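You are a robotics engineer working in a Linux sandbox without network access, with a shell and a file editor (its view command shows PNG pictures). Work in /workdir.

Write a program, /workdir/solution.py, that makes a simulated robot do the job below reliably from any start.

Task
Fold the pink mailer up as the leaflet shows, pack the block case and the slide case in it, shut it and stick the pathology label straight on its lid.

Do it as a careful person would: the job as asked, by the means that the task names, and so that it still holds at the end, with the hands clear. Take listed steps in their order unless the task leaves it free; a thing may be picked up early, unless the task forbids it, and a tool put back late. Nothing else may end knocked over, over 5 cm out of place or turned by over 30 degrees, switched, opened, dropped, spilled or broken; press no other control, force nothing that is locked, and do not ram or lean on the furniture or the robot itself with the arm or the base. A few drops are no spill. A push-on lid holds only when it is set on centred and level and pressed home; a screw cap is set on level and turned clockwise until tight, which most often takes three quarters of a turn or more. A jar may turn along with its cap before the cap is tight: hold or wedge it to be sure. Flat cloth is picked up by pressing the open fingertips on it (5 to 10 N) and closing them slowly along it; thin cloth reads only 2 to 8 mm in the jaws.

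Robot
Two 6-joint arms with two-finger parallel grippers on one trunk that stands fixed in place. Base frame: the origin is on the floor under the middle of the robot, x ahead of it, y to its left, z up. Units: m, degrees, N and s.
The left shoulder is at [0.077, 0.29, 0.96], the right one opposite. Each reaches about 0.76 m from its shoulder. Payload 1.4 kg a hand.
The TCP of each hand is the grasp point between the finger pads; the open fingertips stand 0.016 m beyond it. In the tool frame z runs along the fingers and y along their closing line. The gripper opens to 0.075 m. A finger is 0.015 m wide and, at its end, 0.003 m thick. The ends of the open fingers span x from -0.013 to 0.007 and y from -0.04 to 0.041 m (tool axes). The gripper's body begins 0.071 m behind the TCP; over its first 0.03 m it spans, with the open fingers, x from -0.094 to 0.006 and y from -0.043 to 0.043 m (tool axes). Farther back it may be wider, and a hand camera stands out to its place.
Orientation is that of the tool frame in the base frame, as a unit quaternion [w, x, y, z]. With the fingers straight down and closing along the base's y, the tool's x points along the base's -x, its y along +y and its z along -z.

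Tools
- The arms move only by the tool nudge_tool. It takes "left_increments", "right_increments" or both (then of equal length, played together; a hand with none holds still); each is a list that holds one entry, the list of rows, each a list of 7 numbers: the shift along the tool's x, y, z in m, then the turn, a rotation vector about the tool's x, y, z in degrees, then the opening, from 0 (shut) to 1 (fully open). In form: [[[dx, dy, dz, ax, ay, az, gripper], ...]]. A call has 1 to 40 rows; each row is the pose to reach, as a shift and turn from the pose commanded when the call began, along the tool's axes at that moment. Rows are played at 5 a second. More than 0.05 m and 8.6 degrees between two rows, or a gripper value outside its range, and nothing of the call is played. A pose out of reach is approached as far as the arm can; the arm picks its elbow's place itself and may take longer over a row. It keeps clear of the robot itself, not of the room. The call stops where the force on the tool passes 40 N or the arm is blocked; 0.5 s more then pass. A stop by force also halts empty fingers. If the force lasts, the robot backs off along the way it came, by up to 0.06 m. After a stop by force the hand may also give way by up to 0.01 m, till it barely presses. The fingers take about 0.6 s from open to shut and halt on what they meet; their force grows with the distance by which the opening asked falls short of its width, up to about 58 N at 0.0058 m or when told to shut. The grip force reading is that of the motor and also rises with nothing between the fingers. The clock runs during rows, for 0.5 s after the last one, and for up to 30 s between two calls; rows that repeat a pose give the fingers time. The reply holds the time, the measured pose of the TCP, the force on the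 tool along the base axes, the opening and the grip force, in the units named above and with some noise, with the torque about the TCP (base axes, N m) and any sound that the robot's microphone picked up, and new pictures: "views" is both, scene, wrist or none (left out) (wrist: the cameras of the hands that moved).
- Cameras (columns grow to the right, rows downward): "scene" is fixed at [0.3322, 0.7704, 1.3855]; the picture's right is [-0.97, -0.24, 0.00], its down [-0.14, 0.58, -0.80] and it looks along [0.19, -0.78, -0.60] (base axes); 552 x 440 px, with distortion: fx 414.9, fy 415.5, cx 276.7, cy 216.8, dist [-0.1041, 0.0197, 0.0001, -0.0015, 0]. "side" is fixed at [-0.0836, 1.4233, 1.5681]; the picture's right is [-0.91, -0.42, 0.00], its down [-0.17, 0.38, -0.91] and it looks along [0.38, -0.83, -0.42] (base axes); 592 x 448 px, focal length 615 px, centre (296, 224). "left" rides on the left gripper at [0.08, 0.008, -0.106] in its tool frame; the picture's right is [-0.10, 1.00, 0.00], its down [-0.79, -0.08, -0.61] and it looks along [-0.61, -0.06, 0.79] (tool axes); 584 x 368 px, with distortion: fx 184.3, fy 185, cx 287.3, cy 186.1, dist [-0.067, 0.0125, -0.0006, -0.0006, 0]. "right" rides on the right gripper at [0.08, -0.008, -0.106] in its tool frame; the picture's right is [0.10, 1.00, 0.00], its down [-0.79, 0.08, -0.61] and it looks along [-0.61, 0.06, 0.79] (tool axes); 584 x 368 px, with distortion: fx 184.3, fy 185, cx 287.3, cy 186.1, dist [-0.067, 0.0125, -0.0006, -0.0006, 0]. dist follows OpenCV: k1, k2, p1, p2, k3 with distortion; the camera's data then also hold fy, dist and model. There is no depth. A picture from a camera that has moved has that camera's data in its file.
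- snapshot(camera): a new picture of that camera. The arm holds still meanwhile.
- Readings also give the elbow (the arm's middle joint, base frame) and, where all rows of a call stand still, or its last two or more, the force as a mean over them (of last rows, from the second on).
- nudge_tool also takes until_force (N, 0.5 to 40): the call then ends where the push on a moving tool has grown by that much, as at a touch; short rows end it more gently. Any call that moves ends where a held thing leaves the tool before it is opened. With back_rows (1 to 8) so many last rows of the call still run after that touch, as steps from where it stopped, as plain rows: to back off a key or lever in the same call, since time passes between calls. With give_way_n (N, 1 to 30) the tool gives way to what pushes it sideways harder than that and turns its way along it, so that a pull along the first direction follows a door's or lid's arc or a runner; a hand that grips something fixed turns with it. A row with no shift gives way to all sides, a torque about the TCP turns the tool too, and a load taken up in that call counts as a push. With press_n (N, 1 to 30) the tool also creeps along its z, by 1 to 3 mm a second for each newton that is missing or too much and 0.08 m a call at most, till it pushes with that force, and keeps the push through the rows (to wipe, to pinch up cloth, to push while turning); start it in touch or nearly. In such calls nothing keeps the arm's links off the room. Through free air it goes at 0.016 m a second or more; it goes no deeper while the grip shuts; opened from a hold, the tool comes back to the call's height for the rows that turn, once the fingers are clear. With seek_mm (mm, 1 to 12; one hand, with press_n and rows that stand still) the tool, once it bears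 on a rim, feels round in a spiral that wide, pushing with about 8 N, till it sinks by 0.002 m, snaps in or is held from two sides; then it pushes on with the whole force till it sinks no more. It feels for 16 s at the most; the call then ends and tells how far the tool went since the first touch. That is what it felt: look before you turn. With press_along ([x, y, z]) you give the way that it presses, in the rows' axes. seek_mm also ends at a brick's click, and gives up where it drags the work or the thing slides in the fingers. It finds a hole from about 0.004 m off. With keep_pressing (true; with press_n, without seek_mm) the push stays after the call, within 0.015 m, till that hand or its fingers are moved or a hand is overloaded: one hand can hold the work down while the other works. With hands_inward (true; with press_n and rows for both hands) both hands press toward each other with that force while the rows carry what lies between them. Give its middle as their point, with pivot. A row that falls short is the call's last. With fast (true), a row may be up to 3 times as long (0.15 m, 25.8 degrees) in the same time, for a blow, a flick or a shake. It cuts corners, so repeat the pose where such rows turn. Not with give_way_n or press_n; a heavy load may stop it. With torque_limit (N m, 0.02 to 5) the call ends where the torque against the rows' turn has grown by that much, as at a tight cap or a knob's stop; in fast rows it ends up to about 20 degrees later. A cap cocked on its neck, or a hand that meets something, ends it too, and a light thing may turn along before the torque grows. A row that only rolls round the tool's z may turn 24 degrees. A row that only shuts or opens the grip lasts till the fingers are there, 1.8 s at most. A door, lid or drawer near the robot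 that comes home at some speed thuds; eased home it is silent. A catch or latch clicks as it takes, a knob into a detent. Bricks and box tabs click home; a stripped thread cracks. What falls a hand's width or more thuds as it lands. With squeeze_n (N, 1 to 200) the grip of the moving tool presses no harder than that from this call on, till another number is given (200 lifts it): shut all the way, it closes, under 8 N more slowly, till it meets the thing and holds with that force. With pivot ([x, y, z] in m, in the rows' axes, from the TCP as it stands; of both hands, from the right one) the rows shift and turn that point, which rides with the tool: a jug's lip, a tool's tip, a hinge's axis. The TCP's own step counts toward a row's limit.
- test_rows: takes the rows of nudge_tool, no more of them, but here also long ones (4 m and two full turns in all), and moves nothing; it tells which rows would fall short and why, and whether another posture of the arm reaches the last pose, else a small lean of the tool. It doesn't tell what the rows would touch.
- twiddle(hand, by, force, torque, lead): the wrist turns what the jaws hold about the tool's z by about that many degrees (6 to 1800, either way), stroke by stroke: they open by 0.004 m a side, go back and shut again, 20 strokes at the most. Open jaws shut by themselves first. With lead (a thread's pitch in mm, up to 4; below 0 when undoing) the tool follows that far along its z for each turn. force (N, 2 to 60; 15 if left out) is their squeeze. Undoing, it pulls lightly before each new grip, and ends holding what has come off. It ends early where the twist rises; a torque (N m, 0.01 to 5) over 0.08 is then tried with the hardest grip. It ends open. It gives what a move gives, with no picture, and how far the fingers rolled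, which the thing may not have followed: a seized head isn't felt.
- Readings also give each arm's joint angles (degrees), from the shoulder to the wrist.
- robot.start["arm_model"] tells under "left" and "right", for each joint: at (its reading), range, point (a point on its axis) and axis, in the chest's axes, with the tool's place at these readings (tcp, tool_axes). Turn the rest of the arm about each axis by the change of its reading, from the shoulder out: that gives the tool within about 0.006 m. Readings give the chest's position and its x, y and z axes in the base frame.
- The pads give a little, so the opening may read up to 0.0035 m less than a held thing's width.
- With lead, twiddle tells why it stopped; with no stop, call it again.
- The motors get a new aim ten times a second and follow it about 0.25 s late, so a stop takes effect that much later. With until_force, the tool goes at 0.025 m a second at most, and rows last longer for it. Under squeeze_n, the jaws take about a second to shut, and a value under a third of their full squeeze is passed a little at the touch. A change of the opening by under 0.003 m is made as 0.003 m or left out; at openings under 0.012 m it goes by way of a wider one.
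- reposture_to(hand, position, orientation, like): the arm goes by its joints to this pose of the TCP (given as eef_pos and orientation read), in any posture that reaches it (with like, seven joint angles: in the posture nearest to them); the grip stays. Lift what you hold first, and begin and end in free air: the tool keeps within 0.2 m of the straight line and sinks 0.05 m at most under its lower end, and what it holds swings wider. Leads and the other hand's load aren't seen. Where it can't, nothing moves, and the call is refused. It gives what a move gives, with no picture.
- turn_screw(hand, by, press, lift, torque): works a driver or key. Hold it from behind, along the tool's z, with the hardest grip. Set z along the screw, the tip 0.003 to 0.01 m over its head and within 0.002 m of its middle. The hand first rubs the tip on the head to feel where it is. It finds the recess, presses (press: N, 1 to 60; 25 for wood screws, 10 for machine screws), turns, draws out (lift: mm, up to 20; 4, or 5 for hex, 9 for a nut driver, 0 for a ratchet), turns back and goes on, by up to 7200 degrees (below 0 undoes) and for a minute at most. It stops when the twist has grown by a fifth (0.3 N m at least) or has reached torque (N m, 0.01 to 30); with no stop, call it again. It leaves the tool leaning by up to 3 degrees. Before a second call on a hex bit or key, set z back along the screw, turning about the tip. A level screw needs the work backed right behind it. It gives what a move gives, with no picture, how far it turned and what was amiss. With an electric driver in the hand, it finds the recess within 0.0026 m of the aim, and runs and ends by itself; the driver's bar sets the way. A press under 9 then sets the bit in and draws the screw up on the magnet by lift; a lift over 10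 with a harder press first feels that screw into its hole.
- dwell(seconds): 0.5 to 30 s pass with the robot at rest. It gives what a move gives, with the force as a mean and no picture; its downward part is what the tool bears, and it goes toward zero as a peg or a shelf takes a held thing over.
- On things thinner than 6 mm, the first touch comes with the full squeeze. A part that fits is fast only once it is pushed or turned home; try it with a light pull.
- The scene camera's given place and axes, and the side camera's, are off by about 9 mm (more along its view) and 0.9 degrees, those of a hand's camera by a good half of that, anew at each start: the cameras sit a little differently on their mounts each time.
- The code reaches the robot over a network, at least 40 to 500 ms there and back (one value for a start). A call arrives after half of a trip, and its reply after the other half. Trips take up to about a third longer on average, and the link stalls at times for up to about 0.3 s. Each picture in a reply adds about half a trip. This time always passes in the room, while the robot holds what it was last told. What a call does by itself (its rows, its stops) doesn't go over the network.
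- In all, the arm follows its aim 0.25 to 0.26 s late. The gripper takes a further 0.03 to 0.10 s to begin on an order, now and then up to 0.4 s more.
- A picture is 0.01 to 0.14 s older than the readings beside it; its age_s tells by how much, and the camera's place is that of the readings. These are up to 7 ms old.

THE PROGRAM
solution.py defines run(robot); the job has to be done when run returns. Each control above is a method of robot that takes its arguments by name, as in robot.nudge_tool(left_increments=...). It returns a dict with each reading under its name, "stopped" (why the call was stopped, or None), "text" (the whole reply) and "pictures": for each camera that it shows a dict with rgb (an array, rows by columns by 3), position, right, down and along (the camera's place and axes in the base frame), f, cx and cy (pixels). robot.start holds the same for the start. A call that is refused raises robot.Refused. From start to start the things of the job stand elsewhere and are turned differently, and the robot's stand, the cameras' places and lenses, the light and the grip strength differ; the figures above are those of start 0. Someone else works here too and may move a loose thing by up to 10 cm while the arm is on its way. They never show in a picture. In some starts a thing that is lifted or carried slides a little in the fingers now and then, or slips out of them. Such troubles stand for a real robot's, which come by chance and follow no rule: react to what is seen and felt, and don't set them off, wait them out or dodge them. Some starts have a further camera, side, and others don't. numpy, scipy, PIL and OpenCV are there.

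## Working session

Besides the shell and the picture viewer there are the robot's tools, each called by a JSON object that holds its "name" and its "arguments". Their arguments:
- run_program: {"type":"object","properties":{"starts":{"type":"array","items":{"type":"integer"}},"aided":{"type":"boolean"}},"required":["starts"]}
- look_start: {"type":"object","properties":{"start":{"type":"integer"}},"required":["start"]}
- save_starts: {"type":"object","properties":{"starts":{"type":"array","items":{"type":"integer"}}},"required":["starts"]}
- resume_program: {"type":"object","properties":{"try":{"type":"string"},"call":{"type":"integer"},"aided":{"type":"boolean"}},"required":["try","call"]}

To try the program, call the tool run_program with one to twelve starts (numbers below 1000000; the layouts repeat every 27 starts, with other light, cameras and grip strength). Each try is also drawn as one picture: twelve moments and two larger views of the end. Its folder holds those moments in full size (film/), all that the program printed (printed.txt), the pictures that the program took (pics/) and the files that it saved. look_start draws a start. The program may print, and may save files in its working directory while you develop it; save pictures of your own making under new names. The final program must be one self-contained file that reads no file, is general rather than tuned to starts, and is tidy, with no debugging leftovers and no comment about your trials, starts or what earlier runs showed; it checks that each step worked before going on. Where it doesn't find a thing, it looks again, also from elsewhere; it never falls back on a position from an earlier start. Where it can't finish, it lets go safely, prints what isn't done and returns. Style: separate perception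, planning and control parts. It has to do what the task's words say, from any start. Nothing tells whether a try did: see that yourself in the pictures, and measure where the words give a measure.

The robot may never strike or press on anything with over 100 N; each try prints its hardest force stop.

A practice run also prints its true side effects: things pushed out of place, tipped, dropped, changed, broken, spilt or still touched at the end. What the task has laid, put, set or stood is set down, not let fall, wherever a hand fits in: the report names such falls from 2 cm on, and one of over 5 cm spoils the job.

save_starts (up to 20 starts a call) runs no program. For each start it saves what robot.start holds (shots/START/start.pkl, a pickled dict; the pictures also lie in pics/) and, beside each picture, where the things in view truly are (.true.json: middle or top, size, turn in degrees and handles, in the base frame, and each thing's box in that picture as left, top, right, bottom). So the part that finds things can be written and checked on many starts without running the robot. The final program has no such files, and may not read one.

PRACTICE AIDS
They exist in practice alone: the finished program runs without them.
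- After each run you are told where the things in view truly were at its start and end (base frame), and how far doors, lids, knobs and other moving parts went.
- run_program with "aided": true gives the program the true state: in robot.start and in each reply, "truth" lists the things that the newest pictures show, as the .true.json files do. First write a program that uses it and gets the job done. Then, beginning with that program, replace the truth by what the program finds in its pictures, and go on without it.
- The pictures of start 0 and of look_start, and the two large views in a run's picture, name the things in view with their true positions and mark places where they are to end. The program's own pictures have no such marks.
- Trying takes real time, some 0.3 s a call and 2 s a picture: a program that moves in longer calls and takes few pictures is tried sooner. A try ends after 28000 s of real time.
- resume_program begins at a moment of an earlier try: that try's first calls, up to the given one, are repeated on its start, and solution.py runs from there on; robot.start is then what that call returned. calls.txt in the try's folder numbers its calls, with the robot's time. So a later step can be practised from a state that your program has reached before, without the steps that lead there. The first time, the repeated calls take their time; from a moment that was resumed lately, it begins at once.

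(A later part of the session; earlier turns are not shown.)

```bash
cd /workdir && sed -n 1,270p src/g_job.py
```

```text
# ----------------------------------------------------------------------------------------------
# The job
# ----------------------------------------------------------------------------------------------


class Job(Skills):
    def __init__(self, robot):
        super().__init__(robot)
        self.done = set()

    def is_placed(self):
        place, target = place_of(self.mailer), working_place(self.table, self.mailer)
        room, best = working_room(self.table, self.mailer, [place, target])
        return np.linalg.norm((place - target)[:2]) < 25 and abs(wrap(place[2] - SQUARE)) < 6 and room >= min(0, best - 6)

    def slide(self, force=4.0):
        """Drag the blank toward its working place under the shut fingers of both hands."""
        for hand, arm in self.arms.items():
            if arm.force.any():
                self.let_up(hand)
        start = self.mailer.place
        stop = next_stop(self.table, self.mailer, working_place(self.table, self.mailer))
        end, rows = self.planner.stroke(self.table, self.mailer, stop)
        self.make_way('left', rows[0]['left'])
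        for hand, tool in rows[0].items():
            self.travel(hand, shifted(tool, 25 * Z), 0.0)
        if not self.glance() or max(apart(start, self.mailer.place)) > 12:
            return self.look('left')
        self.arms.move(**{hand: [Way(tool, step=7), Way(force=-force * Z, rows=2)] for hand, tool in rows[0].items()})
        for hand in HANDS:
            self.eyes.note_touch(hand)
        self.arms.move(**{hand: [Way(after[hand], force=force * (0.6 * unit((after[hand] - before[hand])[:3, 3]) - Z), rows=1)
                                 for before, after in zip(rows, rows[1:])] for hand in HANDS})
        self.arms.move(**{hand: [Way(arm.tool, force=-force * Z, rows=1), Way(force=NO_FORCE, rows=2),
                                 Way(shifted(arm.tool, 45 * Z))] for hand, arm in self.arms.items()})
        self.mailer = Mailer(end, self.mailer.angles)
        if not self.glance():
            self.look('left')

    def raise_front(self, hand='left'):
        """Bend a front ear up so that a finger gets under it, raise the front wall there, and
        straighten the ear again, since it would jam on the side wall."""
        sign, name = SIDES[hand], f'{hand} front ear'
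        ear = Swing(self.mailer, name, (128.3 * sign, -76), aim(0, -sign * LIFT_TILT), LIFT_GAP, (-25 * sign, -40))
        wall = Swing(self.mailer, 'front', (103 * sign, -111.5), aim(15, 0, 90 * sign), 70.0, (60 * sign, 22))
        pinches = [self.pinch_way(self.mailer.folded({'front': 88, name: angle}), name, (107 * sign, -101),
                                  aim(0, 0, sign * (90 + angle))) for angle in (10, -28)]
        self.hold_down(OTHER[hand], [(-25 * sign, 24)], 30, {None: [
            ear.scene(ear.way(0, inward=6), 0), wall.scene(wall.way(0, inward=6), 0), wall.scene(wall.rolling(80, 16), 80)]})
        if self.mailer.angles[name] < 9:
            self.rise(hand, self.catch(hand, ear, 6, 44), 25)
            return self.look(hand, {name: 17})
        ways = self.catch(hand, wall, 5.5, 56)
        self.arms.move(**{hand: [*ways, *self.take_deeper(wall, 56, 16), wall.rolling(62, 16), wall.rolling(80, 16),
                                 pinches[0]._replace(gap=8.0, force=self.turned(3 * Y), rows=6)]})
        self.arms.move(**{hand: [Way(gap=0.0, force=NO_FORCE, rows=2), Way(rows=1), pinches[1]]})
        self.rise(hand, [Way(shifted(pinches[1].tool, self.turned(-15 * Y)), 45.0, rows=3)], 40)
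        self.look(hand, {'front': 48, name: -3})

    def set_front(self, hand='left'):
        sign = SIDES[hand]
        swings = [Swing(self.mailer, 'front', (60 * sign, -114.5), aim(back, -10 * sign, 90 * sign)) for back in (15, 5)]
        self.push_over(hand, swings, partial(self.hold_down, OTHER[hand], [(-25 * sign, 24)], 30), 15, 150, 6)
        self.look(hand, {'front': 86})

    def set_front_ear(self, hand):
        """Pinch an ear of the standing front wall and turn it in, far enough for it to stay square."""
        sign, name, wall = SIDES[hand], f'{hand} front ear', 86

        def scene(angle, spin=None, gap=0.0):
            mailer = self.mailer.folded({'front': wall, name: angle})
            rotation = aim(90 - wall, 0, sign * ((angle if spin is None else spin) - 90))
            way = self.pinch_way(mailer, name, (110 * sign, -99), rotation)
            return Scene(way._replace(gap=gap), mailer, (name, 'front'))

        start = self.mailer.angles[name]
        spin, = self.hold_down(OTHER[hand], [(-25 * sign, 24), (-50 * sign, 24)], 16, {
            (spin,): [scene(start, spin, 36), scene(90), scene(160)] for spin in (30, 40, 50)})
        around = scene(start, spin, 38).way
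        self.travel(hand, backed_off(around.tool, 35), around.gap, then=[
            around, *(scene(start + share * (spin - start), spin, 17 * (1 - share)).way._replace(rows=2)
                      for share in (0, 0.5, 1)), Way(rows=1)])
        self.arms.move(**{hand: [scene(angle).way for angle in np.linspace(spin, 162, 10)[1:]]})
        self.arms.wait(5)
        ways = [scene(angle).way for angle in np.linspace(162, 92, 6)[1:]]
        self.rise(hand, [*ways, Way(gap=22.0, rows=1), Way(rows=1)], 35)
        self.look(hand, {name: 94})

    def start_back_ear(self, hand):
        sign = SIDES[hand]
        swing = Swing(self.mailer, f'{hand} back ear', (128.3 * sign, 76), aim(0, -sign * LIFT_TILT), LIFT_GAP, (-25 * sign, 40))
        self.hold_down(OTHER[hand], [(-25 * sign, 24), (-50 * sign, 24)], 24, {None: [swing.scene(swing.way(0, inward=6), 0)]})
        self.rise(hand, self.catch(hand, swing, 6, 52), 20)
        self.look(hand, {swing.name: 17})

    def set_back_ear(self, hand):
        """Fold an ear of the lying back wall over, far enough for it to stay square."""
        sign = SIDES[hand]
        swings = [Swing(self.mailer, f'{hand} back ear', (128.3 * sign, 80), aim(back, -sign * 15)) for back in (15, 30)]
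        self.push_over(hand, swings, partial(self.hold_down, OTHER[hand], [(-25 * sign, 24), (-50 * sign, 24)], 20), 13, 166, 3)
        self.look(hand, {f'{hand} back ear': 94})

    def start_side(self, hand):
        """Bend a side wall up from the table, far enough for a finger to get behind it later."""
        sign = SIDES[hand]
        swing = Swing(self.mailer, f'{hand} outer', (215 * sign, -25), aim(0, -sign * LIFT_TILT), LIFT_GAP, (-25 * sign, 10))
        if hand == 'right':
            self.hold_down(OTHER[hand], [(-25 * sign, 24), (-50 * sign, 24)], 20, {None: [swing.scene(swing.way(0, inward=5), 0)]})
        self.rise(hand, self.catch(hand, swing, 4.5, 44))
        self.look(hand, {swing.name: 10, f'{hand} top': 5})

    def raise_back(self, hand='left'):
        """Pinch a back ear and turn the back wall up by it, as far as the wrist allows.

        Returns whether the wall stands; the hand then keeps hold of it."""
        sign, name = SIDES[hand], f'{hand} back ear'
        start, ear = self.mailer.angles['back'], self.mailer.angles[name]

        def scene(wall, lean, gap=0.0):
            swung = np.interp(wall, (start, start + 30), (ear, 76)) if start > 15 else ear
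            mailer = self.mailer.folded({'back': wall, name: swung})
            rotation = turn(X, wall) @ aim(lean - start, sign * (swung - 90))
            force = -np.interp(wall, (0, 50, 85), (3, 7, 11)) * Z
            way = self.pinch_way(mailer, name, (113 * sign, 91), rotation, NO_FORCE if gap else force)
            return Scene(way._replace(gap=gap), mailer, (name,))

        def trial(lean, end):
            for way, mailer, touched in (scene(start, lean, 30), scene(end, lean)):
                yield self.planner.room(Stance(hand, *way[:3]), mailer, None, touched)

        if not self.arms[OTHER[hand]].force.any():
            self.hold_down(OTHER[hand], [(-102 * sign, 10)], 24, {None: [scene(86, start - 30)]}, (15, 25))
        lean, end = self.planner.choose(
            [(lean, min(86, start + 64 - lean)) for lean in (-14, -8, -3, 2, 8, 14, 20)], trial, enough=11)
        around, arm = scene(start, lean, 30).way, self.arms[hand]
        if arm.gap == 30:
            self.arms.move(**{hand: [around]})
        else:
            self.travel(hand, shifted(around.tool, self.turned((0, -30, 35))), around.gap, then=[around])
        self.arms.settle(hand)
        self.arms.move(**{hand: [Way(gap=0.0, rows=1), Way(rows=1)]})
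        self.arms.move(**{hand: [scene(wall, lean).way for wall in np.linspace(start, end, 9)]})
        if end < 86:
            self.arms.wait(3)
            self.arms.move(**{hand: [*(scene(wall, lean).way for wall in np.linspace(end, rest_angle(end), 4)),
                                     Way(force=NO_FORCE, rows=1), Way(gap=30.0, rows=1), Way(rows=1)]})
        self.mailer = scene(end if end >= 86 else rest_angle(end), lean).mailer
        return end >= 86

    def roll_over(self, hand):
        """Raise a side wall and roll its inner half down over the ears until the tab locks."""
        sign = SIDES[hand]
        outer, top, inner = (f'{hand} {part}' for part in ('outer', 'top', 'inner'))
        spot, row = 198.0, -6.0

        def scene(wall, over, lean, load=1.0):
            mailer = self.mailer.folded({outer: wall, top: over / 2, inner: over / 2})
            frame = mailer.frames()[inner]
            rotation = self.turned(aim(lean * np.interp(wall, (30, 80), (0.3, 1)), -sign * np.interp(wall + over, (90, 170), (15, 0))))
            early = wall + over < 75
            point = apply(frame, (sign * (215 if early else spot), row, 0)) - 1.25 * frame[:3, 2]
            gap = np.clip(86 - sign * apply(inverse(mailer.place), point)[0] - 1.25 + np.interp(over, (90, 125), (12, 0)), 10, 70)
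            gap = gap if over > 60 else 60.0
            finger = np.array([7, sign * (gap / 2 + 1.25), 16 - (215 - spot) * early])
            lever = spot - 150 if wall >= 90 else 115
            return Scene(Way(reaching(rotation, point, finger), gap, load * crease_moment(top) / lever * frame[:3, 2], 8),
                         mailer, (outer, top, inner, f'{hand} front ear', f'{hand} back ear'))

        start, bent = self.mailer.angles[outer], self.mailer.angles[top] + self.mailer.angles[inner]
        path = [(start, bent), (start + 12, bent + 8), (45, 22), (62, 28), (78, 36), (90, 45), (90, 65), (90, 85), (90, 105),
                (90, 125), (90, 145), (90, 162), (90, 178)]

        def trial(lean):
            for wall, over in path[::-2]:
                way, mailer, touched = scene(wall, over, lean)
                yield self.planner.room(Stance(hand, *way[:3]), mailer, None, touched)

        lean, = self.planner.choose([(30,), (26,), (34,)], trial, enough=8)
        behind = shifted(scene(start, bent, lean).way.tool, self.turned(14 * sign * X))
        self.travel(hand, shifted(behind, 35 * Z), 60.0, then=[Way(behind, step=10), scene(start, bent, lean, 0.3).way])
        for part in (path[1:6], path[6:10], path[10:]):
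            self.arms.move(**{hand: [scene(*point, lean).way for point in part]})

    def lock_side(self, hand):
        """Squeeze a rolled wall lightly and slide the pads down it, which draws the tab into its slot."""
        arm, gap = self.arms[hand], 7.6
        self.arms.heard = ''
        for wanted in (15, 15, 19, 12, 19, 15):
            self.arms.move(**{hand: [Way(arm.tool, 14.0, NO_FORCE, rows=2), Way(rows=1), Way(gap=gap, rows=1), Way(rows=2)]})
            top, grip = arm.tool, arm.grip
            down = unit(top[:3, 2] - Z)
            for depth in (3, 8, 13, 19) if 6 < grip < 23 else ():
                self.arms.move(**{hand: [Way(shifted(top, depth * down), force=1.3 * grip * down, rows=3)]})
                if 'click' in self.arms.heard:
                    self.arms.move(**{hand: [Way(arm.tool, 0.0, -16 * Z, rows=3)]})
                    self.mailer = self.mailer.folded({f'{hand} outer': 90, f'{hand} top': 86, f'{hand} inner': 94, 'front': 89,
                                                      'back': 88, f'{hand} front ear': 90, f'{hand} back ear': 90})
                    return self.done.add(f'{hand} side')
                if (top[2, 3] - arm.tool[2, 3]) > 14 or np.linalg.norm(arm.felt) > 31:
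                    break
            self.arms.move(**{hand: [Way(arm.tool, force=NO_FORCE, rows=3), Way(gap=14.0, rows=1), Way(top, step=8)]})
            gap += np.clip((grip - wanted) / 10, -1.5, 1.5)
        raise Failure(f'the {hand} side wall does not lock')

    def close_right(self):
        """Hold the back wall up with the left hand while the right side is rolled over its ear."""
        if not any(self.raise_back() for _ in range(3)):
            raise Failure('the back wall does not come up')
        self.let_up('right')
        self.look('right', {'back': 86})
        if self.mailer.angles['back'] < 75:
            raise Failure('the back wall has slipped')
        self.roll_over('right')
        self.lock_side('right')
        self.let_go('left', 18, self.turned((-10, -25, 50)))

    def close_left(self):
        self.roll_over('left')
        self.lock_side('left')
        for hand in HANDS:
            self.let_go(hand, 24, -80 * self.arms[hand].goal[:3, 2])
        self.look('left', {'left outer': 90, 'right outer': 90})

    def pack(self, name, hand='right'):
        """Take a case by its long sides and set it down on the box's floor."""
        arm, width = self.arms[hand], SIZES[name][1]
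        home = self.mailer.place @ pose(turn(Z, -90), (*PLACES[name], CARD))

        def grip(tilt, lean):
            return reaching(turn(Z, 90) @ aim(lean, tilt), (9, 0, 13.5), PAD)

        def best_grip(case):
            def trial(*option):
                for place, opening, rise in ((case, 16, 0), (case, 16, 50), (home, 12, 0), (home, 12, 50)):
                    tool = shifted(place @ grip(*option), rise * Z)
                    yield self.planner.room(Stance(hand, tool, width + opening), self.mailer, None, ())

            self.planner.obstacles.pop(name, None)
            return grip(*self.planner.choose(product((0, 5, 10), (34, 30, 38)), trial, enough=8))

        self.park(OTHER[hand])
        case = self.hover(name, lambda place: shifted(best_grip(place), 45 * Z), STROKE)
        self.arms.move(**{hand: [Way(case @ best_grip(case), width + 16, step=10)]})
        self.arms.settle(hand)
        self.arms.jaws(hand, 0.0, 3, squeeze_n=25)
        held = inverse(case) @ arm.tool
        try:
            self.arms.move(hold=0, **{hand: [Way(shifted(arm.tool, 50 * Z), step=14)]})
            self.check_hold(hand, name)
            self.travel(hand, shifted(home @ held, self.turned((0, -25, 90))), 0.0, load=apply(inverse(held), block_cloud(SIZES[name])))
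            self.check_hold(hand, name)
            self.glance()
            seen = fit_thing(self.eyes.take(hand), name, arm.tool @ inverse(held))
            held = held if seen is None else inverse(seen) @ arm.tool
            target = self.mailer.place @ pose(turn(Z, -90), (*PLACES[name], CARD)) @ held
            self.arms.move(**{hand: [Way(shifted(target, 70 * Z), step=12), Way(shifted(target, 10 * Z), step=12)]})
            self.arms.move(**{hand: [Way(target, step=5), Way(force=-2 * Z, rows=2)]})
        except Failure:
            if arm.width > width - 8:
                self.travel(hand, shifted(case @ held, 30 * Z), 0.0, then=[Way(case @ held, step=6)])
            self.let_case_go(hand, width)
            raise
        self.let_case_go(hand, width)
        self.check_packed(hand, name)

    def check_hold(self, hand, name):
        if abs(self.arms[hand].width - SIZES[name][1]) > 7:
            raise Failure(f'the {name} is not in the hand')

    def let_case_go(self, hand, width):
```

```bash
cd /workdir && sed -n 271,510p src/g_job.py; cat src/h.py; cat mk dev/l.sh dev/all.sh dev/m0.py
```

```text
        self.arms.move(hold=0, options={'squeeze_n': 200}, **{hand: [
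            Way(gap=width + 12, force=NO_FORCE, rows=1), Way(rows=1),
            Way(shifted(self.arms[hand].goal, self.turned((0, -12, 85))), step=14)]})

    def check_packed(self, hand, name):
        floor = self.mailer.point('floor', *PLACES[name], CARD)
        for _ in self.visit(hand, [viewpoint(facing(hand, *view), floor, 290) for view in TOP_VIEWS]):
            place = find_thing(self.eyes.take(hand), name, floor[2])
            if place is not None and np.linalg.norm(place[:3, 3] - floor) < 30:
                return self.done.add(name)

    def start_tuck(self, hand='right'):
        """Pinch the tuck flap from the side and fold it, though not so far that it loses its spring."""
        sign, start = SIDES[hand], self.mailer.angles['tuck']

        def scene(angle, slant, end, rest=start, gap=0.0):
            strain = np.clip((angle - rest) / (end - rest), 0, 1)
            mailer = self.mailer.folded({'tuck': angle, 'lid': self.mailer.angles['lid'] - 9 * strain})
            frame = mailer.frames()['tuck']
            along = -sign * cos(slant) * X - sin(slant) * Y
            edge = sign * sin(slant) * X - cos(slant) * Y
            tool = reaching(np.column_stack([edge, np.cross(along, edge), along]), (54 * sign, 240, HALF_CARD), PAD)
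            return Scene(Way(frame @ tool, gap, self.turned(3.3 * strain * Y), 8), mailer, ('tuck',))

        slant, end = self.hold_wall(OTHER[hand], {
            (slant, end): [scene(end, slant, end), scene(start, slant, end, gap=30)]
            for end, slant in product((88, 80, 72), (12, 22))})
        around = scene(start, slant, end, gap=30).way
        self.travel(hand, backed_off(around.tool, 45), around.gap, then=[around])
        self.arms.settle(hand)
        self.arms.move(**{hand: [Way(gap=0.0, rows=1), Way(rows=1)]})
        self.arms.move(**{hand: [scene(angle, slant, end).way for angle in np.linspace(start, end, 8)[1:]]})
        self.arms.wait(3)
        rest = rest_angle(end) + 4
        ways = [scene(angle, slant, end, rest).way for angle in np.linspace(end, rest, 4)[1:]]
        self.arms.move(hold=0, **{hand: [*ways, Way(gap=24.0, rows=1), Way(rows=1), Way(backed_off(ways[-1].tool, 45))]})
        self.look(hand, {'tuck': rest})

    def set_wing(self, hand):
        sign = SIDES[hand]
        if self.arms[hand].force.any():
            self.let_go(hand, 26, 45 * Z)
        swings = [Swing(self.mailer, f'{hand} wing', (126.5 * sign, 168), turn(Z, sign * heading) @ aim(pitch, 0, spin * sign), sway=8)
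                  for heading, pitch, spin in product((50, 40), (60, 50, 70), (90, 0))]
        self.push_over(hand, swings, partial(self.hold_wall, OTHER[hand]), 11, 168, 4)
        self.look(hand, {f'{hand} wing': 96})

    def shut_lid(self, hand):
        """Straddle the tuck flap's crease, one fingertip on the flap and one on the lid, lead the flap
        in behind the front wall and press the lid home."""
        sign, on_tuck, on_lid = SIDES[hand], 36.0, 30.0
        lid, tuck = self.mailer.angles['lid'], self.mailer.angles['tuck']

        def contacts(lid_angle, tuck_angle):
            mailer = self.mailer.folded({'lid': lid_angle, 'tuck': tuck_angle})
            frames = Mailer(pose(), mailer.angles).frames()
            return (mailer, apply(frames['tuck'], (-22 * sign, 214 + on_tuck, 0)), frames['tuck'][:3, 2],
                    apply(frames['lid'], (-22 * sign, 214 - on_lid, 0)), frames['lid'][:3, 2])

        def scene(mailer, point, side, pitch, gap, inward, force):
            rotation = turn(X, pitch) @ aim(0, -sign * inward, 90 * sign)
            tool = reaching(rotation, point, (4, side * np.sign(rotation[1, 1]) * gap / 2, 16))
            return Scene(Way(self.mailer.place @ tool, gap, self.turned(force), 7), mailer, ('tuck', 'lid', 'front'))

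        def leading(lid_angle, tuck_angle, inward):
            mailer, front, into_tuck, rear, into_lid = contacts(lid_angle, tuck_angle)
            pitch, gap = np.degrees(np.arctan2(*(rear - front)[:0:-1])), np.linalg.norm(rear - front)
            push = (crease_moment('tuck') / on_tuck * np.interp(tuck_angle, (tuck - 5, 88), (0, 1))
                    * np.interp(lid_angle, (30, 50), (1, 0.4)))
            bear = (0.8 * crease_moment('lid') - push * (on_tuck + 99.5 * cos(tuck_angle))) / (99.5 - on_lid)
            if pitch < 0:
                pitch, gap, bear = 0, np.interp(pitch, (-20, 0), (62, gap)), 0
            return scene(mailer, front, -1, pitch, gap, inward, push * into_tuck + bear * into_lid)

        def pressing(lid_angle, pitch, gap, force, inward):
            mailer, _, _, rear, into_lid = contacts(lid_angle, 95)
            return scene(mailer, rear, 1, pitch, gap, inward, force * unit(into_lid - Z))

        if self.arms[OTHER[hand]].force.any():
            self.let_go(OTHER[hand], 26, 45 * Z)
        inward = self.hold_rim(OTHER[hand], {
            inward: [leading(64, 116, inward), leading(lid, tuck, inward), pressing(90, 12, 62, 8, inward)]
            for inward in (25, 35, 15)})
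        first = leading(lid, tuck, inward).way
        self.travel(hand, shifted(first.tool, 30 * Z), first.gap, then=[first])
        path = [[(lid + 4, (tuck + 85) / 2), (max(lid + 8, 14), 88)], [(max(lid + 10, 24), 92), (max(lid + 12, 30), 102)],
                [(34, 116)], [(46, 117)], [(57, 117)], [(65, 117)]]
        self.follow(hand, [[leading(*point, inward).way for point in part] for part in path])
        for point in ((69, 30, 40, 6), (76, 20, 54, 7), (84, 12, 62, 8), (90, 12, 62, 8)):
            self.arms.move(hold=0, **{hand: [pressing(*point, inward).way]})
        self.let_go(OTHER[hand], 30)
        self.arms.move(**{hand: [pressing(90, 12, 62, 15, inward).way._replace(rows=3)]})
        self.arms.wait(8)
        self.let_up(hand)
        self.rise(hand, [], 40)
        self.look(hand, {'lid': 91, 'tuck': 89})

    def take_label(self, hand='right'):
        """Pinch the label's overhanging end and peel it off the feeder."""
        hold = reaching(aim(60, 0, 90), (0, 13 - SIZES['label'][1] / 2, 0))
        label = self.hover('label', lambda place: shifted(backed_off(hold, 45), 20 * Z), 30.0)
        self.planner.obstacles.pop('label')
        around = label @ shifted(hold, (0, -2, -4))
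        self.arms.move(**{hand: [Way(backed_off(around, 35), step=10), Way(around, step=8)]})
        self.arms.settle(hand)
        self.arms.move(**{hand: [Way(label @ hold, rows=2)]})
        self.arms.jaws(hand, 0.0, 3)
        self.arms.move(**{hand: [Way(label @ shifted(hold, (0, -back, up)), step=6)
                                 for back, up in ((2, 12), (12, 30), (35, 55), (50, 80))]})

    def lay_label(self, hand='right'):
        """Set the label's far end on the lid, roll the rest down, and let go while the other hand presses it."""
        other, pitch, free, half = OTHER[hand], 55, 74, SIZES['label'][1] / 2
        droop = 90 - pitch + 6

        def on_lid(rotation, y, z=0, with_point=TIP):
            return self.mailer.place @ reaching(rotation, np.r_[PLACES['label'], RIM] + (0, y, z), with_point)

        def held(slope, gap=0.0):
            reach, rotation = free * np.interp(slope, (0, droop), (0.985, 1)), aim(pitch, 0, 90)
            return on_lid(rotation, half - reach * cos(slope), reach * sin(slope), TIP - np.sign(rotation[2, 1]) * gap / 2 * Y)

        def trial(rotation):
            yield self.planner.room(Stance(other, on_lid(rotation, 12), 0.0, -6 * Z), self.mailer, Stance(hand, held(3)), ('lid',))

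        self.travel(hand, shifted(held(droop), 55 * Z), 0.0)
        self.glance()
        self.arms.move(**{hand: [Way(shifted(held(droop), 22 * Z), step=8)]})
        self.arms.settle(hand)
        hanging = shifted(on_lid(turn(X, -droop), half, 0, half * Y), self.arms[hand].tool[:3, 3] - held(droop)[:3, 3])
        seen = self.find_label(other, hanging, 8)
        wanted, found = (flat_pose(*apply(place, half * Y)[:2], yaw_of(place), 0) for place in (hanging, seen))
        correction = wanted @ inverse(found)
        rotation, = self.planner.choose([(aim(back, inward, -spin),) for back, inward, spin in
                                         product((0, -12, 12), (35, 45, 25), (0, 45, 90))], trial)
        self.arms.move(**{hand: [Way(shifted(correction @ held(droop), 10 * Z), step=6)]})
        self.arms.settle(hand)
        self.arms.move(**{hand: [Way(correction @ held(slope), step=4) for slope in (droop, droop - 8, 25, 18, 12, 7, 3)]})
        self.travel(other, on_lid(rotation, 22, 25), 0.0, then=[Way(on_lid(rotation, 22), step=7), Way(force=-6 * Z, rows=2)])
        self.arms.move(**{hand: [Way(correction @ held(3, 12), 12.0, rows=3)] + [
            Way(shifted(correction @ held(3, 12), self.turned(shift)), step=step)
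            for shift, step in (((0, -20, 0), 4), ((0, -40, 20), 6), ((90, -40, 40), 20))]})
        for y in (34, 17, 0, -17, -34):
            self.arms.move(**{other: [Way(force=NO_FORCE, rows=1), Way(shifted(self.arms[other].goal, 16 * Z)), Way(on_lid(rotation, y, 16)),
                                      Way(on_lid(rotation, y), step=6), Way(force=-6 * Z, rows=2), Way(rows=2)]})
        self.let_up(other)
        self.done.add('label')

    def find_label(self, hand, place, tilt):
        """The label's pose near an expected one."""
        for _ in self.visit(hand, [viewpoint(facing(hand, *view), place[:3, 3], 240) for view in
                                   ((0, 30, 90), (-10, 40, 90), (0, 45, 45), (10, 20, 90))]):
            seen = fit_thing(self.eyes.take(hand), 'label', place, tilt)
            if seen is not None:
                return seen
        raise Failure('the label is not where it should be')

    def stick_label(self):
        self.take_label()
        self.lay_label()

    def steps(self):
        """The steps that are still needed, in order: what each does, how, and the creases that it moves."""
        angles, done = self.mailer.angles, self.done

        def bent(side):
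            return self.mailer.point(f'{side} inner', 215 * SIDES[side], 0)[2] - self.mailer.place[2, 3] > 15

        if 'right side' not in done:
            if angles['back'] < 10 and not self.is_placed():
                yield 'sliding the blank into place', self.slide, []
            if len(self.eyes.series) < 2:
                yield 'studying the blank', self.study, []
            if angles['front'] < 25:
                yield 'raising the front wall', self.raise_front, ['front', 'left front ear']
            if angles['front'] < 76:
                yield 'folding the front wall', self.set_front, ['front']
            for hand in HANDS:
                front, back = f'{hand} front ear', f'{hand} back ear'
                if angles[front] < 78:
                    yield f'folding the {front}', partial(self.set_front_ear, hand), [front]
                if angles[back] < 10:
                    yield f'raising the {back}', partial(self.start_back_ear, hand), [back]
                if angles[back] < 72:
                    yield f'folding the {back}', partial(self.set_back_ear, hand), [back]
        for side, close in (('right', self.close_right), ('left', self.close_left)):
            creases = [f'{side} {part}' for part in ('outer', 'top', 'inner')]
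            if f'{side} side' not in done:
                if not bent(side):
                    yield f'raising the {side} side', partial(self.start_side, side), creases
                yield f'rolling the {side} side over', close, ['back', *creases]
        for name in CASES:
            if name not in done:
                yield f'packing the {name}', partial(self.pack, name), []
        if angles['lid'] < 84:
            if angles['tuck'] < 30:
                yield 'folding the tuck flap', self.start_tuck, ['tuck']
            for hand in SIDES:
                if angles[f'{hand} wing'] < 84:
                    yield f'folding the {hand} wing', partial(self.set_wing, hand), [f'{hand} wing']
            yield 'shutting the lid', partial(self.shut_lid, 'left'), ['lid', 'tuck']
        if 'label' not in done:
            yield 'sticking the label on', self.stick_label, []

    def attempt(self, action, creases):
        """Do a step; if it goes wrong, let go and see how things stand."""
        try:
            action()
        except Failure:
            self.withdraw()
            self.look('left', {name: self.mailer.angles[name] for name in creases})

    def work(self):
        self.survey()
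        tries = Counter()
        while step := next(self.steps(), None):
            name, action, creases = step
            tries[name] += 1
            if tries[name] > (14 if action == self.slide else 5):
                raise Failure(f'{name} did not work')
            self.attempt(action, creases)


def run(robot):
    job = Job(robot)
    try:
        job.work()
    except (Failure, robot.Refused) as failure:
        left = [name for name, _, _ in job.steps()] if job.table else ['everything']
        print(f'Stopped: {failure}. Not done: {", ".join(left)}.')
    job.withdraw()


# ---------------- development harness ----------------
import pickle, os, sys, copy, signal, time, traceback
def _alarm(*a): raise SystemExit('WATCHDOG')
signal.signal(signal.SIGALRM,_alarm)
np.set_printoptions(precision=1, suppress=True, linewidth=170)
TRUTH_NAME={n:'pink mailer '+{'front':'front wall','back':'back wall','tuck':'tuck flap'}.get(n,n.replace('outer','outer wall').replace('inner','inner wall').replace(' top',' wall top').replace(' wing',' lid wing')) for n in CREASES}
SHORT={n:{'front':'F','back':'B','lid':'Lid','tuck':'Tk'}.get(n,''.join(w[0] for w in n.split()).upper()) for n in CREASES}
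LOG=open('log.txt','w',buffering=1); SPY=JOB=None; STOP_AT=None; TWEAK={}
def log(*a): print(*a,file=LOG)
def vec(v,f='%.1f'): return '['+' '.join(f%x for x in v)+']'
def angs(a,fresh=None): return ' '.join('%s=%.0f%s'%(SHORT[n],v,'' if fresh is None or n in fresh else '?') for n,v in a.items() if abs(v)>2.5)
class Spy:
    def __init__(s,robot):
        global SPY; SPY=s
        s.r=robot; s.start=robot.start; signal.alarm(300); s.Refused=robot.Refused; s.n=0; s.truth={}; s.angles=dict.fromkeys(CREASES,0.); s.fresh=set(); s.time=0; s.note(robot.start)
    def note(s,r):
        s.time=r.get('time',s.time)
        if 'left_ft_force' in r: s.last=r
        for t in r.get('truth') or ():
            s.truth[t['name']]=t
            for n in CREASES:
                if t['name']==TRUTH_NAME[n]: s.angles[n]=t['now']; s.fresh.add(n)
    def __getattr__(s,name):
        f=getattr(s.r,name)
        def call(**k):
            if name!='snapshot': s.fresh=set()
            signal.alarm(1500); r=f(**k); s.n+=name!='snapshot'; s.note(r); signal.alarm(300)
            if s.n>1500: raise SystemExit('TOO MANY CALLS')
            for l in r['text'].split('\n'):
                if l and name!='snapshot' and not l.startswith(('left_','right_','chest','time','left joints','right joints','truth')): log('   >>',s.n,l[:160])
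            return r
        return call
    def place(s,name='pink mailer'):
        t=s.truth.get('pathology label' if name=='label' else name)
        return t and flat_pose(t['centre'][0]*1e3,t['centre'][1]*1e3,t['yaw'],740 if name=='pink mailer' else t['centre'][2]*1e3-t['size'][2]*500)
    def text(s):
        t=s.truth.get('pink mailer')
        return t and 'M(%.0f %.0f %.0f|%g t%g) '%(*np.multiply(t['centre'],1e3)-(0,0,740),t['yaw'],t['tilt'])+angs(s.angles,s.fresh)
def wrapm(cls,name):
    def deco(g):
        if cls is None: f=globals()[name]; globals()[name]=lambda *a,**k:g(f,*a,**k)
        else: f=getattr(cls,name); setattr(cls,name,lambda *a,**k:g(f,*a,**k))
    return deco
def caller():
    return '<'.join([f.name for f in traceback.extract_stack()[::-1] if f.name[0] not in '<_' and f.name not in('caller','move','attempt','work','run','call')][:3])
@wrapm(Arms,'move')
def _move(f,A,*a,**k):
    f(A,*a,**k); Bi=inverse(JOB.mailer.place); o=[]
    for h in HANDS:
        if h in k or A[h].force.any():
            p=apply(Bi@A[h].tool,TIP); o.append('%s%s e%s F%s w%.1f'%(h[0].upper(),vec(p,'%.0f'),vec(p-apply(Bi@A[h].goal,TIP)),vec(Bi[:3,:3]@A[h].felt,'%.0f'),A[h].width)+(' g%.0f'%A[h].grip if A[h].grip>3 else ''))
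    log('  ',SPY.n,caller(),*o)
    if TWEAK.get('peek') and any(w in caller() for w in TWEAK['peek']):
        for c in TWEAK.get('cams',[h for h in HANDS if h in k]): SPY.snapshot(camera=c)
        log('        ',SPY.text())
@wrapm(Planner,'rooms')
def _rooms(f,P,*a):
    r=f(P,*a)
    if min(r)<min(getattr(P,'why',[1e9])): P.why=np.round(r)
    return r
@wrapm(Planner,'choose')
def _choose(f,P,options,trial,**k):
    seen=[]
    def t(*o):
        P.why=[1e9]; seen.append([o,None,False])
        for r in trial(*o): seen[-1][1]=P.why; yield r
        seen[-1][2]=True
    try: return f(P,options,t,**k)
    finally:
        pr=lambda o:[x if np.size(x)<4 else '.' for x in o if not hasattr(x,'tool')]
        if os.environ.get('WHY'):
            for o,w,_ in seen[:40]: log('        ',pr(o),w)
        done=[x for x in seen if x[2]]
        if done: log('   choose %.0f'%min(done[-1][1]),caller(),len(seen),pr(done[-1][0]),done[-1][1])
def rel(a,b): d=inverse(b)@a; return vec(d[:3,3])+'%.1f'%yaw_of(d)
def pack_pic(p): return dict(hand=p.hand,joints=p.joints,slack=p.slack,rgb=np.uint8(np.clip(p.rgb+.5,0,255)),blocked=np.packbits(p.blocked>.5),offsets=p.camera.arm.offsets,error=p.camera.error,given=p.camera.given,focal=p.camera.focal)
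def dump(kind,pictures,**k):
    if 'FAKE' in globals(): return
    os.makedirs('looks',exist_ok=True); i=len(os.listdir('looks'))
    pickle.dump(dict(kind=kind,n=SPY.n,pics=[pack_pic(p) for p in pictures],truth=SPY.truth,true_angles=SPY.angles,fresh=SPY.fresh,**k),open('looks/%03d.pkl'%i,'wb')); return i
@wrapm(None,'fit')
def _fit(f,*a,**k):
    global LAST_FIT; LAST_FIT=f(*a,**k); return LAST_FIT
LAST_FIT=Fit(0,0,0)
@wrapm(None,'track_mailer')
def _track(f,pictures,mailer,unsure):
    t=time.process_time(); m=f(pictures,mailer,unsure); i=dump('mailer',pictures,place=mailer.place,angles=mailer.angles,unsure=unsure,seen=m and (m.place,m.angles))
    log(' SEE#%s %.2f %.0fs'%(i,LAST_FIT.support,time.process_time()-t),'NONE' if m is None else vec(place_of(m))+' moved'+rel(m.place,mailer.place)+' '+angs(m.angles))
    if SPY.truth and m:
        d={n:m.angles[n]-SPY.angles[n] for n in SPY.fresh}; log('   true',SPY.text(),'| err',rel(m.place,SPY.place()),'!!' if max(map(abs,d.values()),default=0)>7 else '',angs(d))
    return m
@wrapm(None,'find_thing')
def _thing(f,pictures,name,z):
    p=f(pictures,name,z); i=dump('thing',pictures,name=name,z=z,seen=p); t=SPY.place(name)
    log(' THING#%s'%i,name,'%.2f'%LAST_FIT.support,'NONE' if p is None else vec(p[:3,3])+'%.1f'%yaw_of(p)+(' err'+rel(p,t) if t is not None else '')); return p
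@wrapm(None,'fit_thing')
def _fthing(f,pictures,name,place,*a):
    p=f(pictures,name,place,*a)
    if 'find_thing' not in caller(): log(' HELD#%s'%dump('held',pictures,name=name,place=place,seen=p),name,'%.2f'%LAST_FIT.support,'NONE' if p is None else rel(p,place))
    return p
@wrapm(Eyes,'calibrate')
def _cal(f,E,pictures,blank):
    m=f(E,pictures,blank); i=dump('cal',pictures,place=blank.place,seen=m and (m.place,m.angles))
    log(' CAL#%s'%i,'%d/%d'%(len(E.series[-1][1]) if m else 0,len(pictures)),'NONE' if m is None else vec(place_of(m))+('err'+rel(m.place,SPY.place()) if SPY.truth else '')+' strain'+vec([abs(p.jitter/JOINT_SLACK).max() for p in pictures]),*[vec(E.arms[h].offsets)+vec(E[h].error) for h in HANDS]); return m
@wrapm(Failure,'__init__')
def _fail(f,e,*a): f(e,*a); log(' FAILURE',*a,caller())
def state(job):
    return dict(n=SPY.n,arms={h:job.arms[h].__dict__ for h in HANDS},mailer=(job.mailer.place,job.mailer.angles),table=job.table.__dict__,things=job.things,done=job.done,obstacles=job.planner.obstacles,
        cams={h:(job.eyes[h].error,job.eyes[h].gains,job.eyes[h].given) for h in HANDS},series=len(job.eyes.series),angles=SPY.angles,truth=SPY.truth)
@wrapm(Job,'attempt')
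def _attempt(f,job,action,creases):
    name=next(job.steps())[0]
    if STOP_AT and any(w in name for w in STOP_AT): pickle.dump(state(job),open('ck_%d.pkl'%SPY.n,'wb')); log('== stop at call',SPY.n); raise SystemExit
    log('==',name,'| call',SPY.n,'%.0fs'%SPY.time); pickle.dump(state(job),open('ck_%d.pkl'%SPY.n,'wb'))
    f(job,action,creases)
@wrapm(Job,'__init__')
def _init(f,job,robot):
    global JOB; f(job,robot); JOB=job
def restore(job,path):
    d=pickle.load(open('/workdir/runs/'+path+'.pkl','rb')); SPY.n=d['n']; SPY.angles=d['angles']; SPY.truth=d['truth']
    job.mailer=Mailer(*d['mailer']); job.table=Table.__new__(Table); job.table.__dict__=d['table']; job.things=d['things']; job.done=d['done']; job.planner.obstacles=d['obstacles']; job.eyes.series=[None]*d['series']; job.survey=lambda:None
    for h in HANDS:
        job.arms[h].__dict__.update(d['arms'][h]); job.eyes[h].error,job.eyes[h].gains,job.eyes[h].given=d['cams'][h]
        if 'FAKE' in globals(): FAKE.cmd[h]=job.arms[h].command; FAKE.nudge_tool(**{h+'_increments':[[[0]*6+[job.arms[h].gap/75]]]})
RESUME=None; _run=run
def run(robot):
    if RESUME: wrapm(Job,'__init__')(lambda f,job,r:(f(job,r),restore(job,RESUME))[0])
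    try: _run(Spy(robot))
    except SystemExit as e: log('EXIT',e)
    except Exception: log(traceback.format_exc()); print(traceback.format_exc()[-600:])
    log('== end call',SPY.n,'%.0fs'%SPY.time,SPY.text())
#!/bin/bash
# ./mk main.py : builds solution.py from the modules, the harness and a main
cd /workdir; cat src/[a-g]_*.py src/h.py $1 > solution.py; python3 -m py_compile solution.py
#!/bin/bash
# summary of a run's log: l.sh 056_start20
grep "^==\|FAIL\|SEE\|true\|CAL\|THING\|HELD\|>>\|EXIT\|Error" /workdir/runs/$1/log.txt | grep -v "${X:-@@@}" | cut -c1-${W:-230}
#!/bin/bash
# fake-run layouts; prints one line each
cp /workdir/solution.py /tmp/sol_all.py
printf "%s\n" "$@" | OMP_NUM_THREADS=1 OPENBLAS_NUM_THREADS=1 SOL=/tmp/sol_all.py xargs -P2 -I{} sh -c 'timeout 400 python3 /workdir/dev/fake.py {} > /tmp/fake_{}.out 2>&1'
for s in "$@"; do f=/tmp/fake/$s/log.txt
 echo "$s: slides $(grep -c '== sliding' $f) at $(grep -A40 '== raising the front' $f | grep -m1 SEE | grep -o '\[[^]]*\]' | head -1) then $(grep SEE $f | tail -1| grep -o '\[[^]]*\]' | head -1) $(tail -1 $f | cut -c8-22) $(head -c 90 /tmp/fake_$s.out) $(grep FAILURE $f | sort | uniq -c | sort -rn | head -3 | cut -c6-90 | tr '\n' ';') $(grep -c '!!' $f)!"
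done
```

```bash
cd /workdir && grep -n "== rolling the right" runs/056_start20/log.txt; awk '/== rolling the right/{c++} c==1' runs/056_start20/log.txt | cut -c1-200 | head -70; sed -n 1,5p runs/056_start20/calls.txt; sed -n 115,122p runs/056_start20/calls.txt | cut -c1-150; wc -l runs/056_start20/calls.txt
```

```text
174:== rolling the right side over | call 117 410s
221:== rolling the right side over | call 155 520s
== rolling the right side over | call 117 410s
   choose 11 fit_beside<hold_down<raise_back 24 [None] [113.  30.  20.  48.  21.  12.  11. 276.]
   118 travel<hold_down<raise_back L[-22 26 1] e[-2.0 -1.5 -1.5] F[-2 -1 24] w0.0 g37 R[113 -3 -5] e[11.3 -12.6 -8.0] F[1 -3 29] w0.0 g30
   choose 8 raise_back<close_right 7 [8, np.float64(55.26245844291378)] [119.  57.  20.  46.   8.  11.  39. 265.]
   119 travel<raise_back<close_right L[-73 90 27] e[0.6 -0.7 1.0] F[-1 -3 -0] w30.0 R[113 -3 -5] e[11.3 -12.8 -7.9] F[3 -3 31] w0.0 g31
   120 settle<raise_back<close_right L[-72 93 29] e[1.3 2.3 2.5] F[-2 -3 0] w30.0 R[113 -3 -5] e[11.3 -12.9 -7.9] F[2 -3 32] w0.0 g31
   121 settle<raise_back<close_right L[-75 89 24] e[-1.5 -2.1 -2.4] F[1 3 -0] w30.0 R[113 -3 -5] e[11.3 -12.9 -7.9] F[2 -5 32] w0.0 g31
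   122 settle<raise_back<close_right L[-72 93 29] e[1.4 2.1 3.4] F[-1 -2 -0] w30.0 R[113 -3 -5] e[11.3 -12.8 -8.0] F[3 -4 31] w0.0 g31
   123 raise_back<close_right L[-75 93 30] e[-1.2 1.7 4.0] F[1 2 4] w2.0 g51 R[113 -3 -5] e[11.3 -12.7 -8.0] F[2 -2 30] w0.0 g31
   124 raise_back<close_right L[-74 51 46] e[-0.6 -2.3 -2.2] F[1 -2 12] w2.0 g51 R[113 -3 -5] e[11.3 -12.6 -7.9] F[1 -3 29] w0.0 g30
   126 raise_back<close_right L[-73 76 37] e[1.1 -0.3 -3.3] F[-1 -2 -0] w30.0 R[113 -3 -5] e[11.3 -12.6 -7.9] F[1 -3 32] w0.0 g30
   choose 7 raise_back<close_right 7 [-3, 86] [  7. 208.  20.  50. 101.  35.  55. 259.]
   127 raise_back<close_right L[-72 77 40] e[1.0 4.6 -0.6] F[-1 -3 -0] w30.0 R[113 -3 -5] e[11.3 -12.6 -7.9] F[3 -3 31] w0.0 g31
   128 settle<raise_back<close_right L[-71 72 42] e[2.6 0.1 1.9] F[-1 -4 1] w30.0 R[113 -3 -5] e[11.3 -12.6 -7.9] F[2 -3 30] w0.0 g31
   129 settle<raise_back<close_right L[-71 80 48] e[2.2 7.3 8.0] F[0 -2 -1] w30.0 R[113 -3 -5] e[11.3 -12.6 -7.9] F[4 -3 31] w0.0 g30
   130 settle<raise_back<close_right L[-70 77 46] e[3.8 4.8 5.3] F[-0 -2 0] w30.0 R[113 -3 -5] e[11.3 -12.6 -7.9] F[3 -3 30] w0.0 g30
   131 raise_back<close_right L[-74 78 46] e[-0.7 6.1 6.1] F[2 4 4] w2.0 g51 R[113 -3 -5] e[11.3 -12.6 -7.9] F[2 -3 30] w0.0 g31
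   132 raise_back<close_right L[-88 24 39] e[-1.2 -3.3 0.7] F[-3 -4 16] w2.0 g50 R[113 -2 -5] e[11.3 -12.3 -8.1] F[2 -3 30] w0.0 g30
   133 let_up<close_right L[-88 24 39] e[-1.4 -3.5 0.8] F[-2 -7 18] w2.0 g51 R[101 14 30] e[-0.6 4.1 1.6] F[-0 -0 -0] w0.0 g31
   134 travel<visit<look L[-88 24 39] e[-1.4 -3.3 0.7] F[-1 -6 17] w2.0 g51 R[85 -86 123] e[2.8 -2.7 -8.1] F[0 0 1] w0.0 g30
 SEE#22 0.73 1s [407.7 56.5 -91.5] moved[-0.1 2.2 0.0]-0.4 F=86 B=85 Tk=-3 RFE=93 RBE=96 RO=6 RT=3 LFE=93 LBE=79
   true M(409 56 2|-92 t0) F=85 B=86 RFE=94 RBE=98? RO=6? LFE=93 LBE=77 | err [-0.4 -1.3 -1.7]0.5  
   choose 16 roll_over<close_right 1 [30] [195.  58.  20.  50.  70.  16.  36. 139.]
   135 travel<roll_over<close_right L[-88 22 39] e[-1.4 -3.0 0.6] F[-1 -4 15] w2.0 g51 R[253 0 7] e[12.0 -2.1 16.6] F[4 -4 17] w60.5
   136 roll_over<close_right L[-89 22 38] e[-1.9 -2.8 0.3] F[-0 -4 15] w2.0 g50 R[70 0 103] e[-12.0 1.5 -1.0] F[3 -1 0] w60.2
   137 roll_over<close_right L[-89 22 38] e[-2.0 -2.6 0.2] F[-3 -3 13] w2.0 g51 R[70 1 64] e[7.2 2.5 16.9] F[1 -3 14] w45.7
   138 roll_over<close_right L[-89 22 38] e[-2.0 -2.5 0.1] F[-1 -4 15] w2.0 g51 R[77 3 65] e[-3.0 4.6 41.9] F[-0 -9 20] w13.2 g3
   139 lock_side<close_right L[-89 22 38] e[-2.0 -2.5 0.2] F[-2 -4 16] w2.0 g51 R[73 3 71] e[-3.3 -0.2 6.0] F[0 -1 2] w8.3
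   140 lock_side<close_right L[-89 22 38] e[-2.0 -2.4 0.2] F[-1 -5 14] w2.0 g51 R[74 3 72] e[0.8 -0.1 2.0] F[-0 -2 1] w14.3
   141 lock_side<close_right L[-89 22 38] e[-2.0 -2.4 0.2] F[-2 -3 14] w2.0 g51 R[74 3 73] e[0.0 -0.3 0.5] F[0 0 2] w6.3
   142 lock_side<close_right L[-89 22 38] e[-2.0 -2.4 0.2] F[-2 -4 14] w2.0 g51 R[75 3 73] e[0.3 0.1 0.3] F[1 -1 0] w14.3
   143 lock_side<close_right L[-89 22 38] e[-2.0 -2.4 0.2] F[-2 -2 15] w2.0 g50 R[74 3 74] e[-0.1 0.1 0.3] F[0 -2 1] w4.5
   144 lock_side<close_right L[-89 22 38] e[-2.0 -2.3 0.1] F[-2 -3 14] w2.0 g50 R[74 3 75] e[-0.1 0.2 1.3] F[-0 0 0] w14.5
   145 lock_side<close_right L[-89 22 38] e[-2.0 -2.3 0.1] F[-1 -3 14] w2.0 g50 R[74 3 75] e[-0.2 -0.2 0.2] F[1 -0 -1] w2.7
   146 lock_side<close_right L[-89 22 38] e[-2.0 -2.3 0.1] F[-1 -3 14] w2.0 g51 R[75 3 75] e[0.3 0.1 0.3] F[1 -0 1] w13.5
   147 lock_side<close_right L[-89 22 38] e[-2.0 -2.3 0.1] F[-1 -3 14] w2.0 g51 R[75 3 76] e[0.6 0.2 0.5] F[-0 -0 -0] w1.0
   148 lock_side<close_right L[-89 23 39] e[-1.9 -1.7 0.3] F[-1 -2 14] w2.0 g51 R[77 5 76] e[1.7 1.5 -0.0] F[0 -1 0] w14.0
   149 lock_side<close_right L[-89 23 39] e[-1.9 -1.7 0.3] F[-1 -4 14] w2.0 g51 R[78 5 76] e[1.0 -0.1 -0.0] F[1 -1 1] w0.0 g38
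   150 lock_side<close_right L[-89 23 38] e[-1.9 -1.7 0.2] F[-1 -4 14] w2.0 g51 R[79 5 76] e[0.8 0.3 0.3] F[0 -1 0] w14.0
 FAILURE the right side wall does not lock lock_side<close_right
   151 let_go<withdraw L[-97 -13 60] e[-1.0 -0.1 -1.6] F[-0 1 -2] w20.0
   152 travel<park<withdraw L[-281 -109 176] e[0.1 -2.4 0.5] F[1 -1 -0] w20.0
   153 travel<park<withdraw R[397 -91 172] e[-2.2 -2.8 -3.6] F[0 1 1] w14.0
   154 travel<park<withdraw L[-281 -108 175] e[-0.1 -1.0 -1.2] F[-0 -1 0] w20.0
   155 travel<visit<look L[12 -105 124] e[-1.1 -1.1 -1.7] F[1 2 0] w20.0
 SEE#23 0.74 5s [408.6 70.6 -94.2] moved[-14.1 0.5 0.0]-2.7 F=85 B=41 RFE=94 RBE=95 RO=51 RT=54 RI=3 LFE=91 LBE=79
   true M(409 69 1|-94 t0) F=84 B=42 RFE=94 RBE=98 RO=51 RT=49 RI=9 LFE=93 LBE=81 | err [-1.6 -0.5 -1.7]-0.2  RI=-6 RT=6
1 2.8 s nudge_tool
2 4.6 s nudge_tool
3 5.8 s nudge_tool
4 7.0 s nudge_tool
5 9.7 s nudge_tool
115 294.1 s nudge_tool
116 295.7 s nudge_tool
117 297.3 s nudge_tool
118 298.7 s nudge_tool
119 302.6 s dwell
120 305.4 s nudge_tool
121 307.0 s nudge_tool
122 307.3 s snapshot
227 runs/056_start20/calls.txt
```

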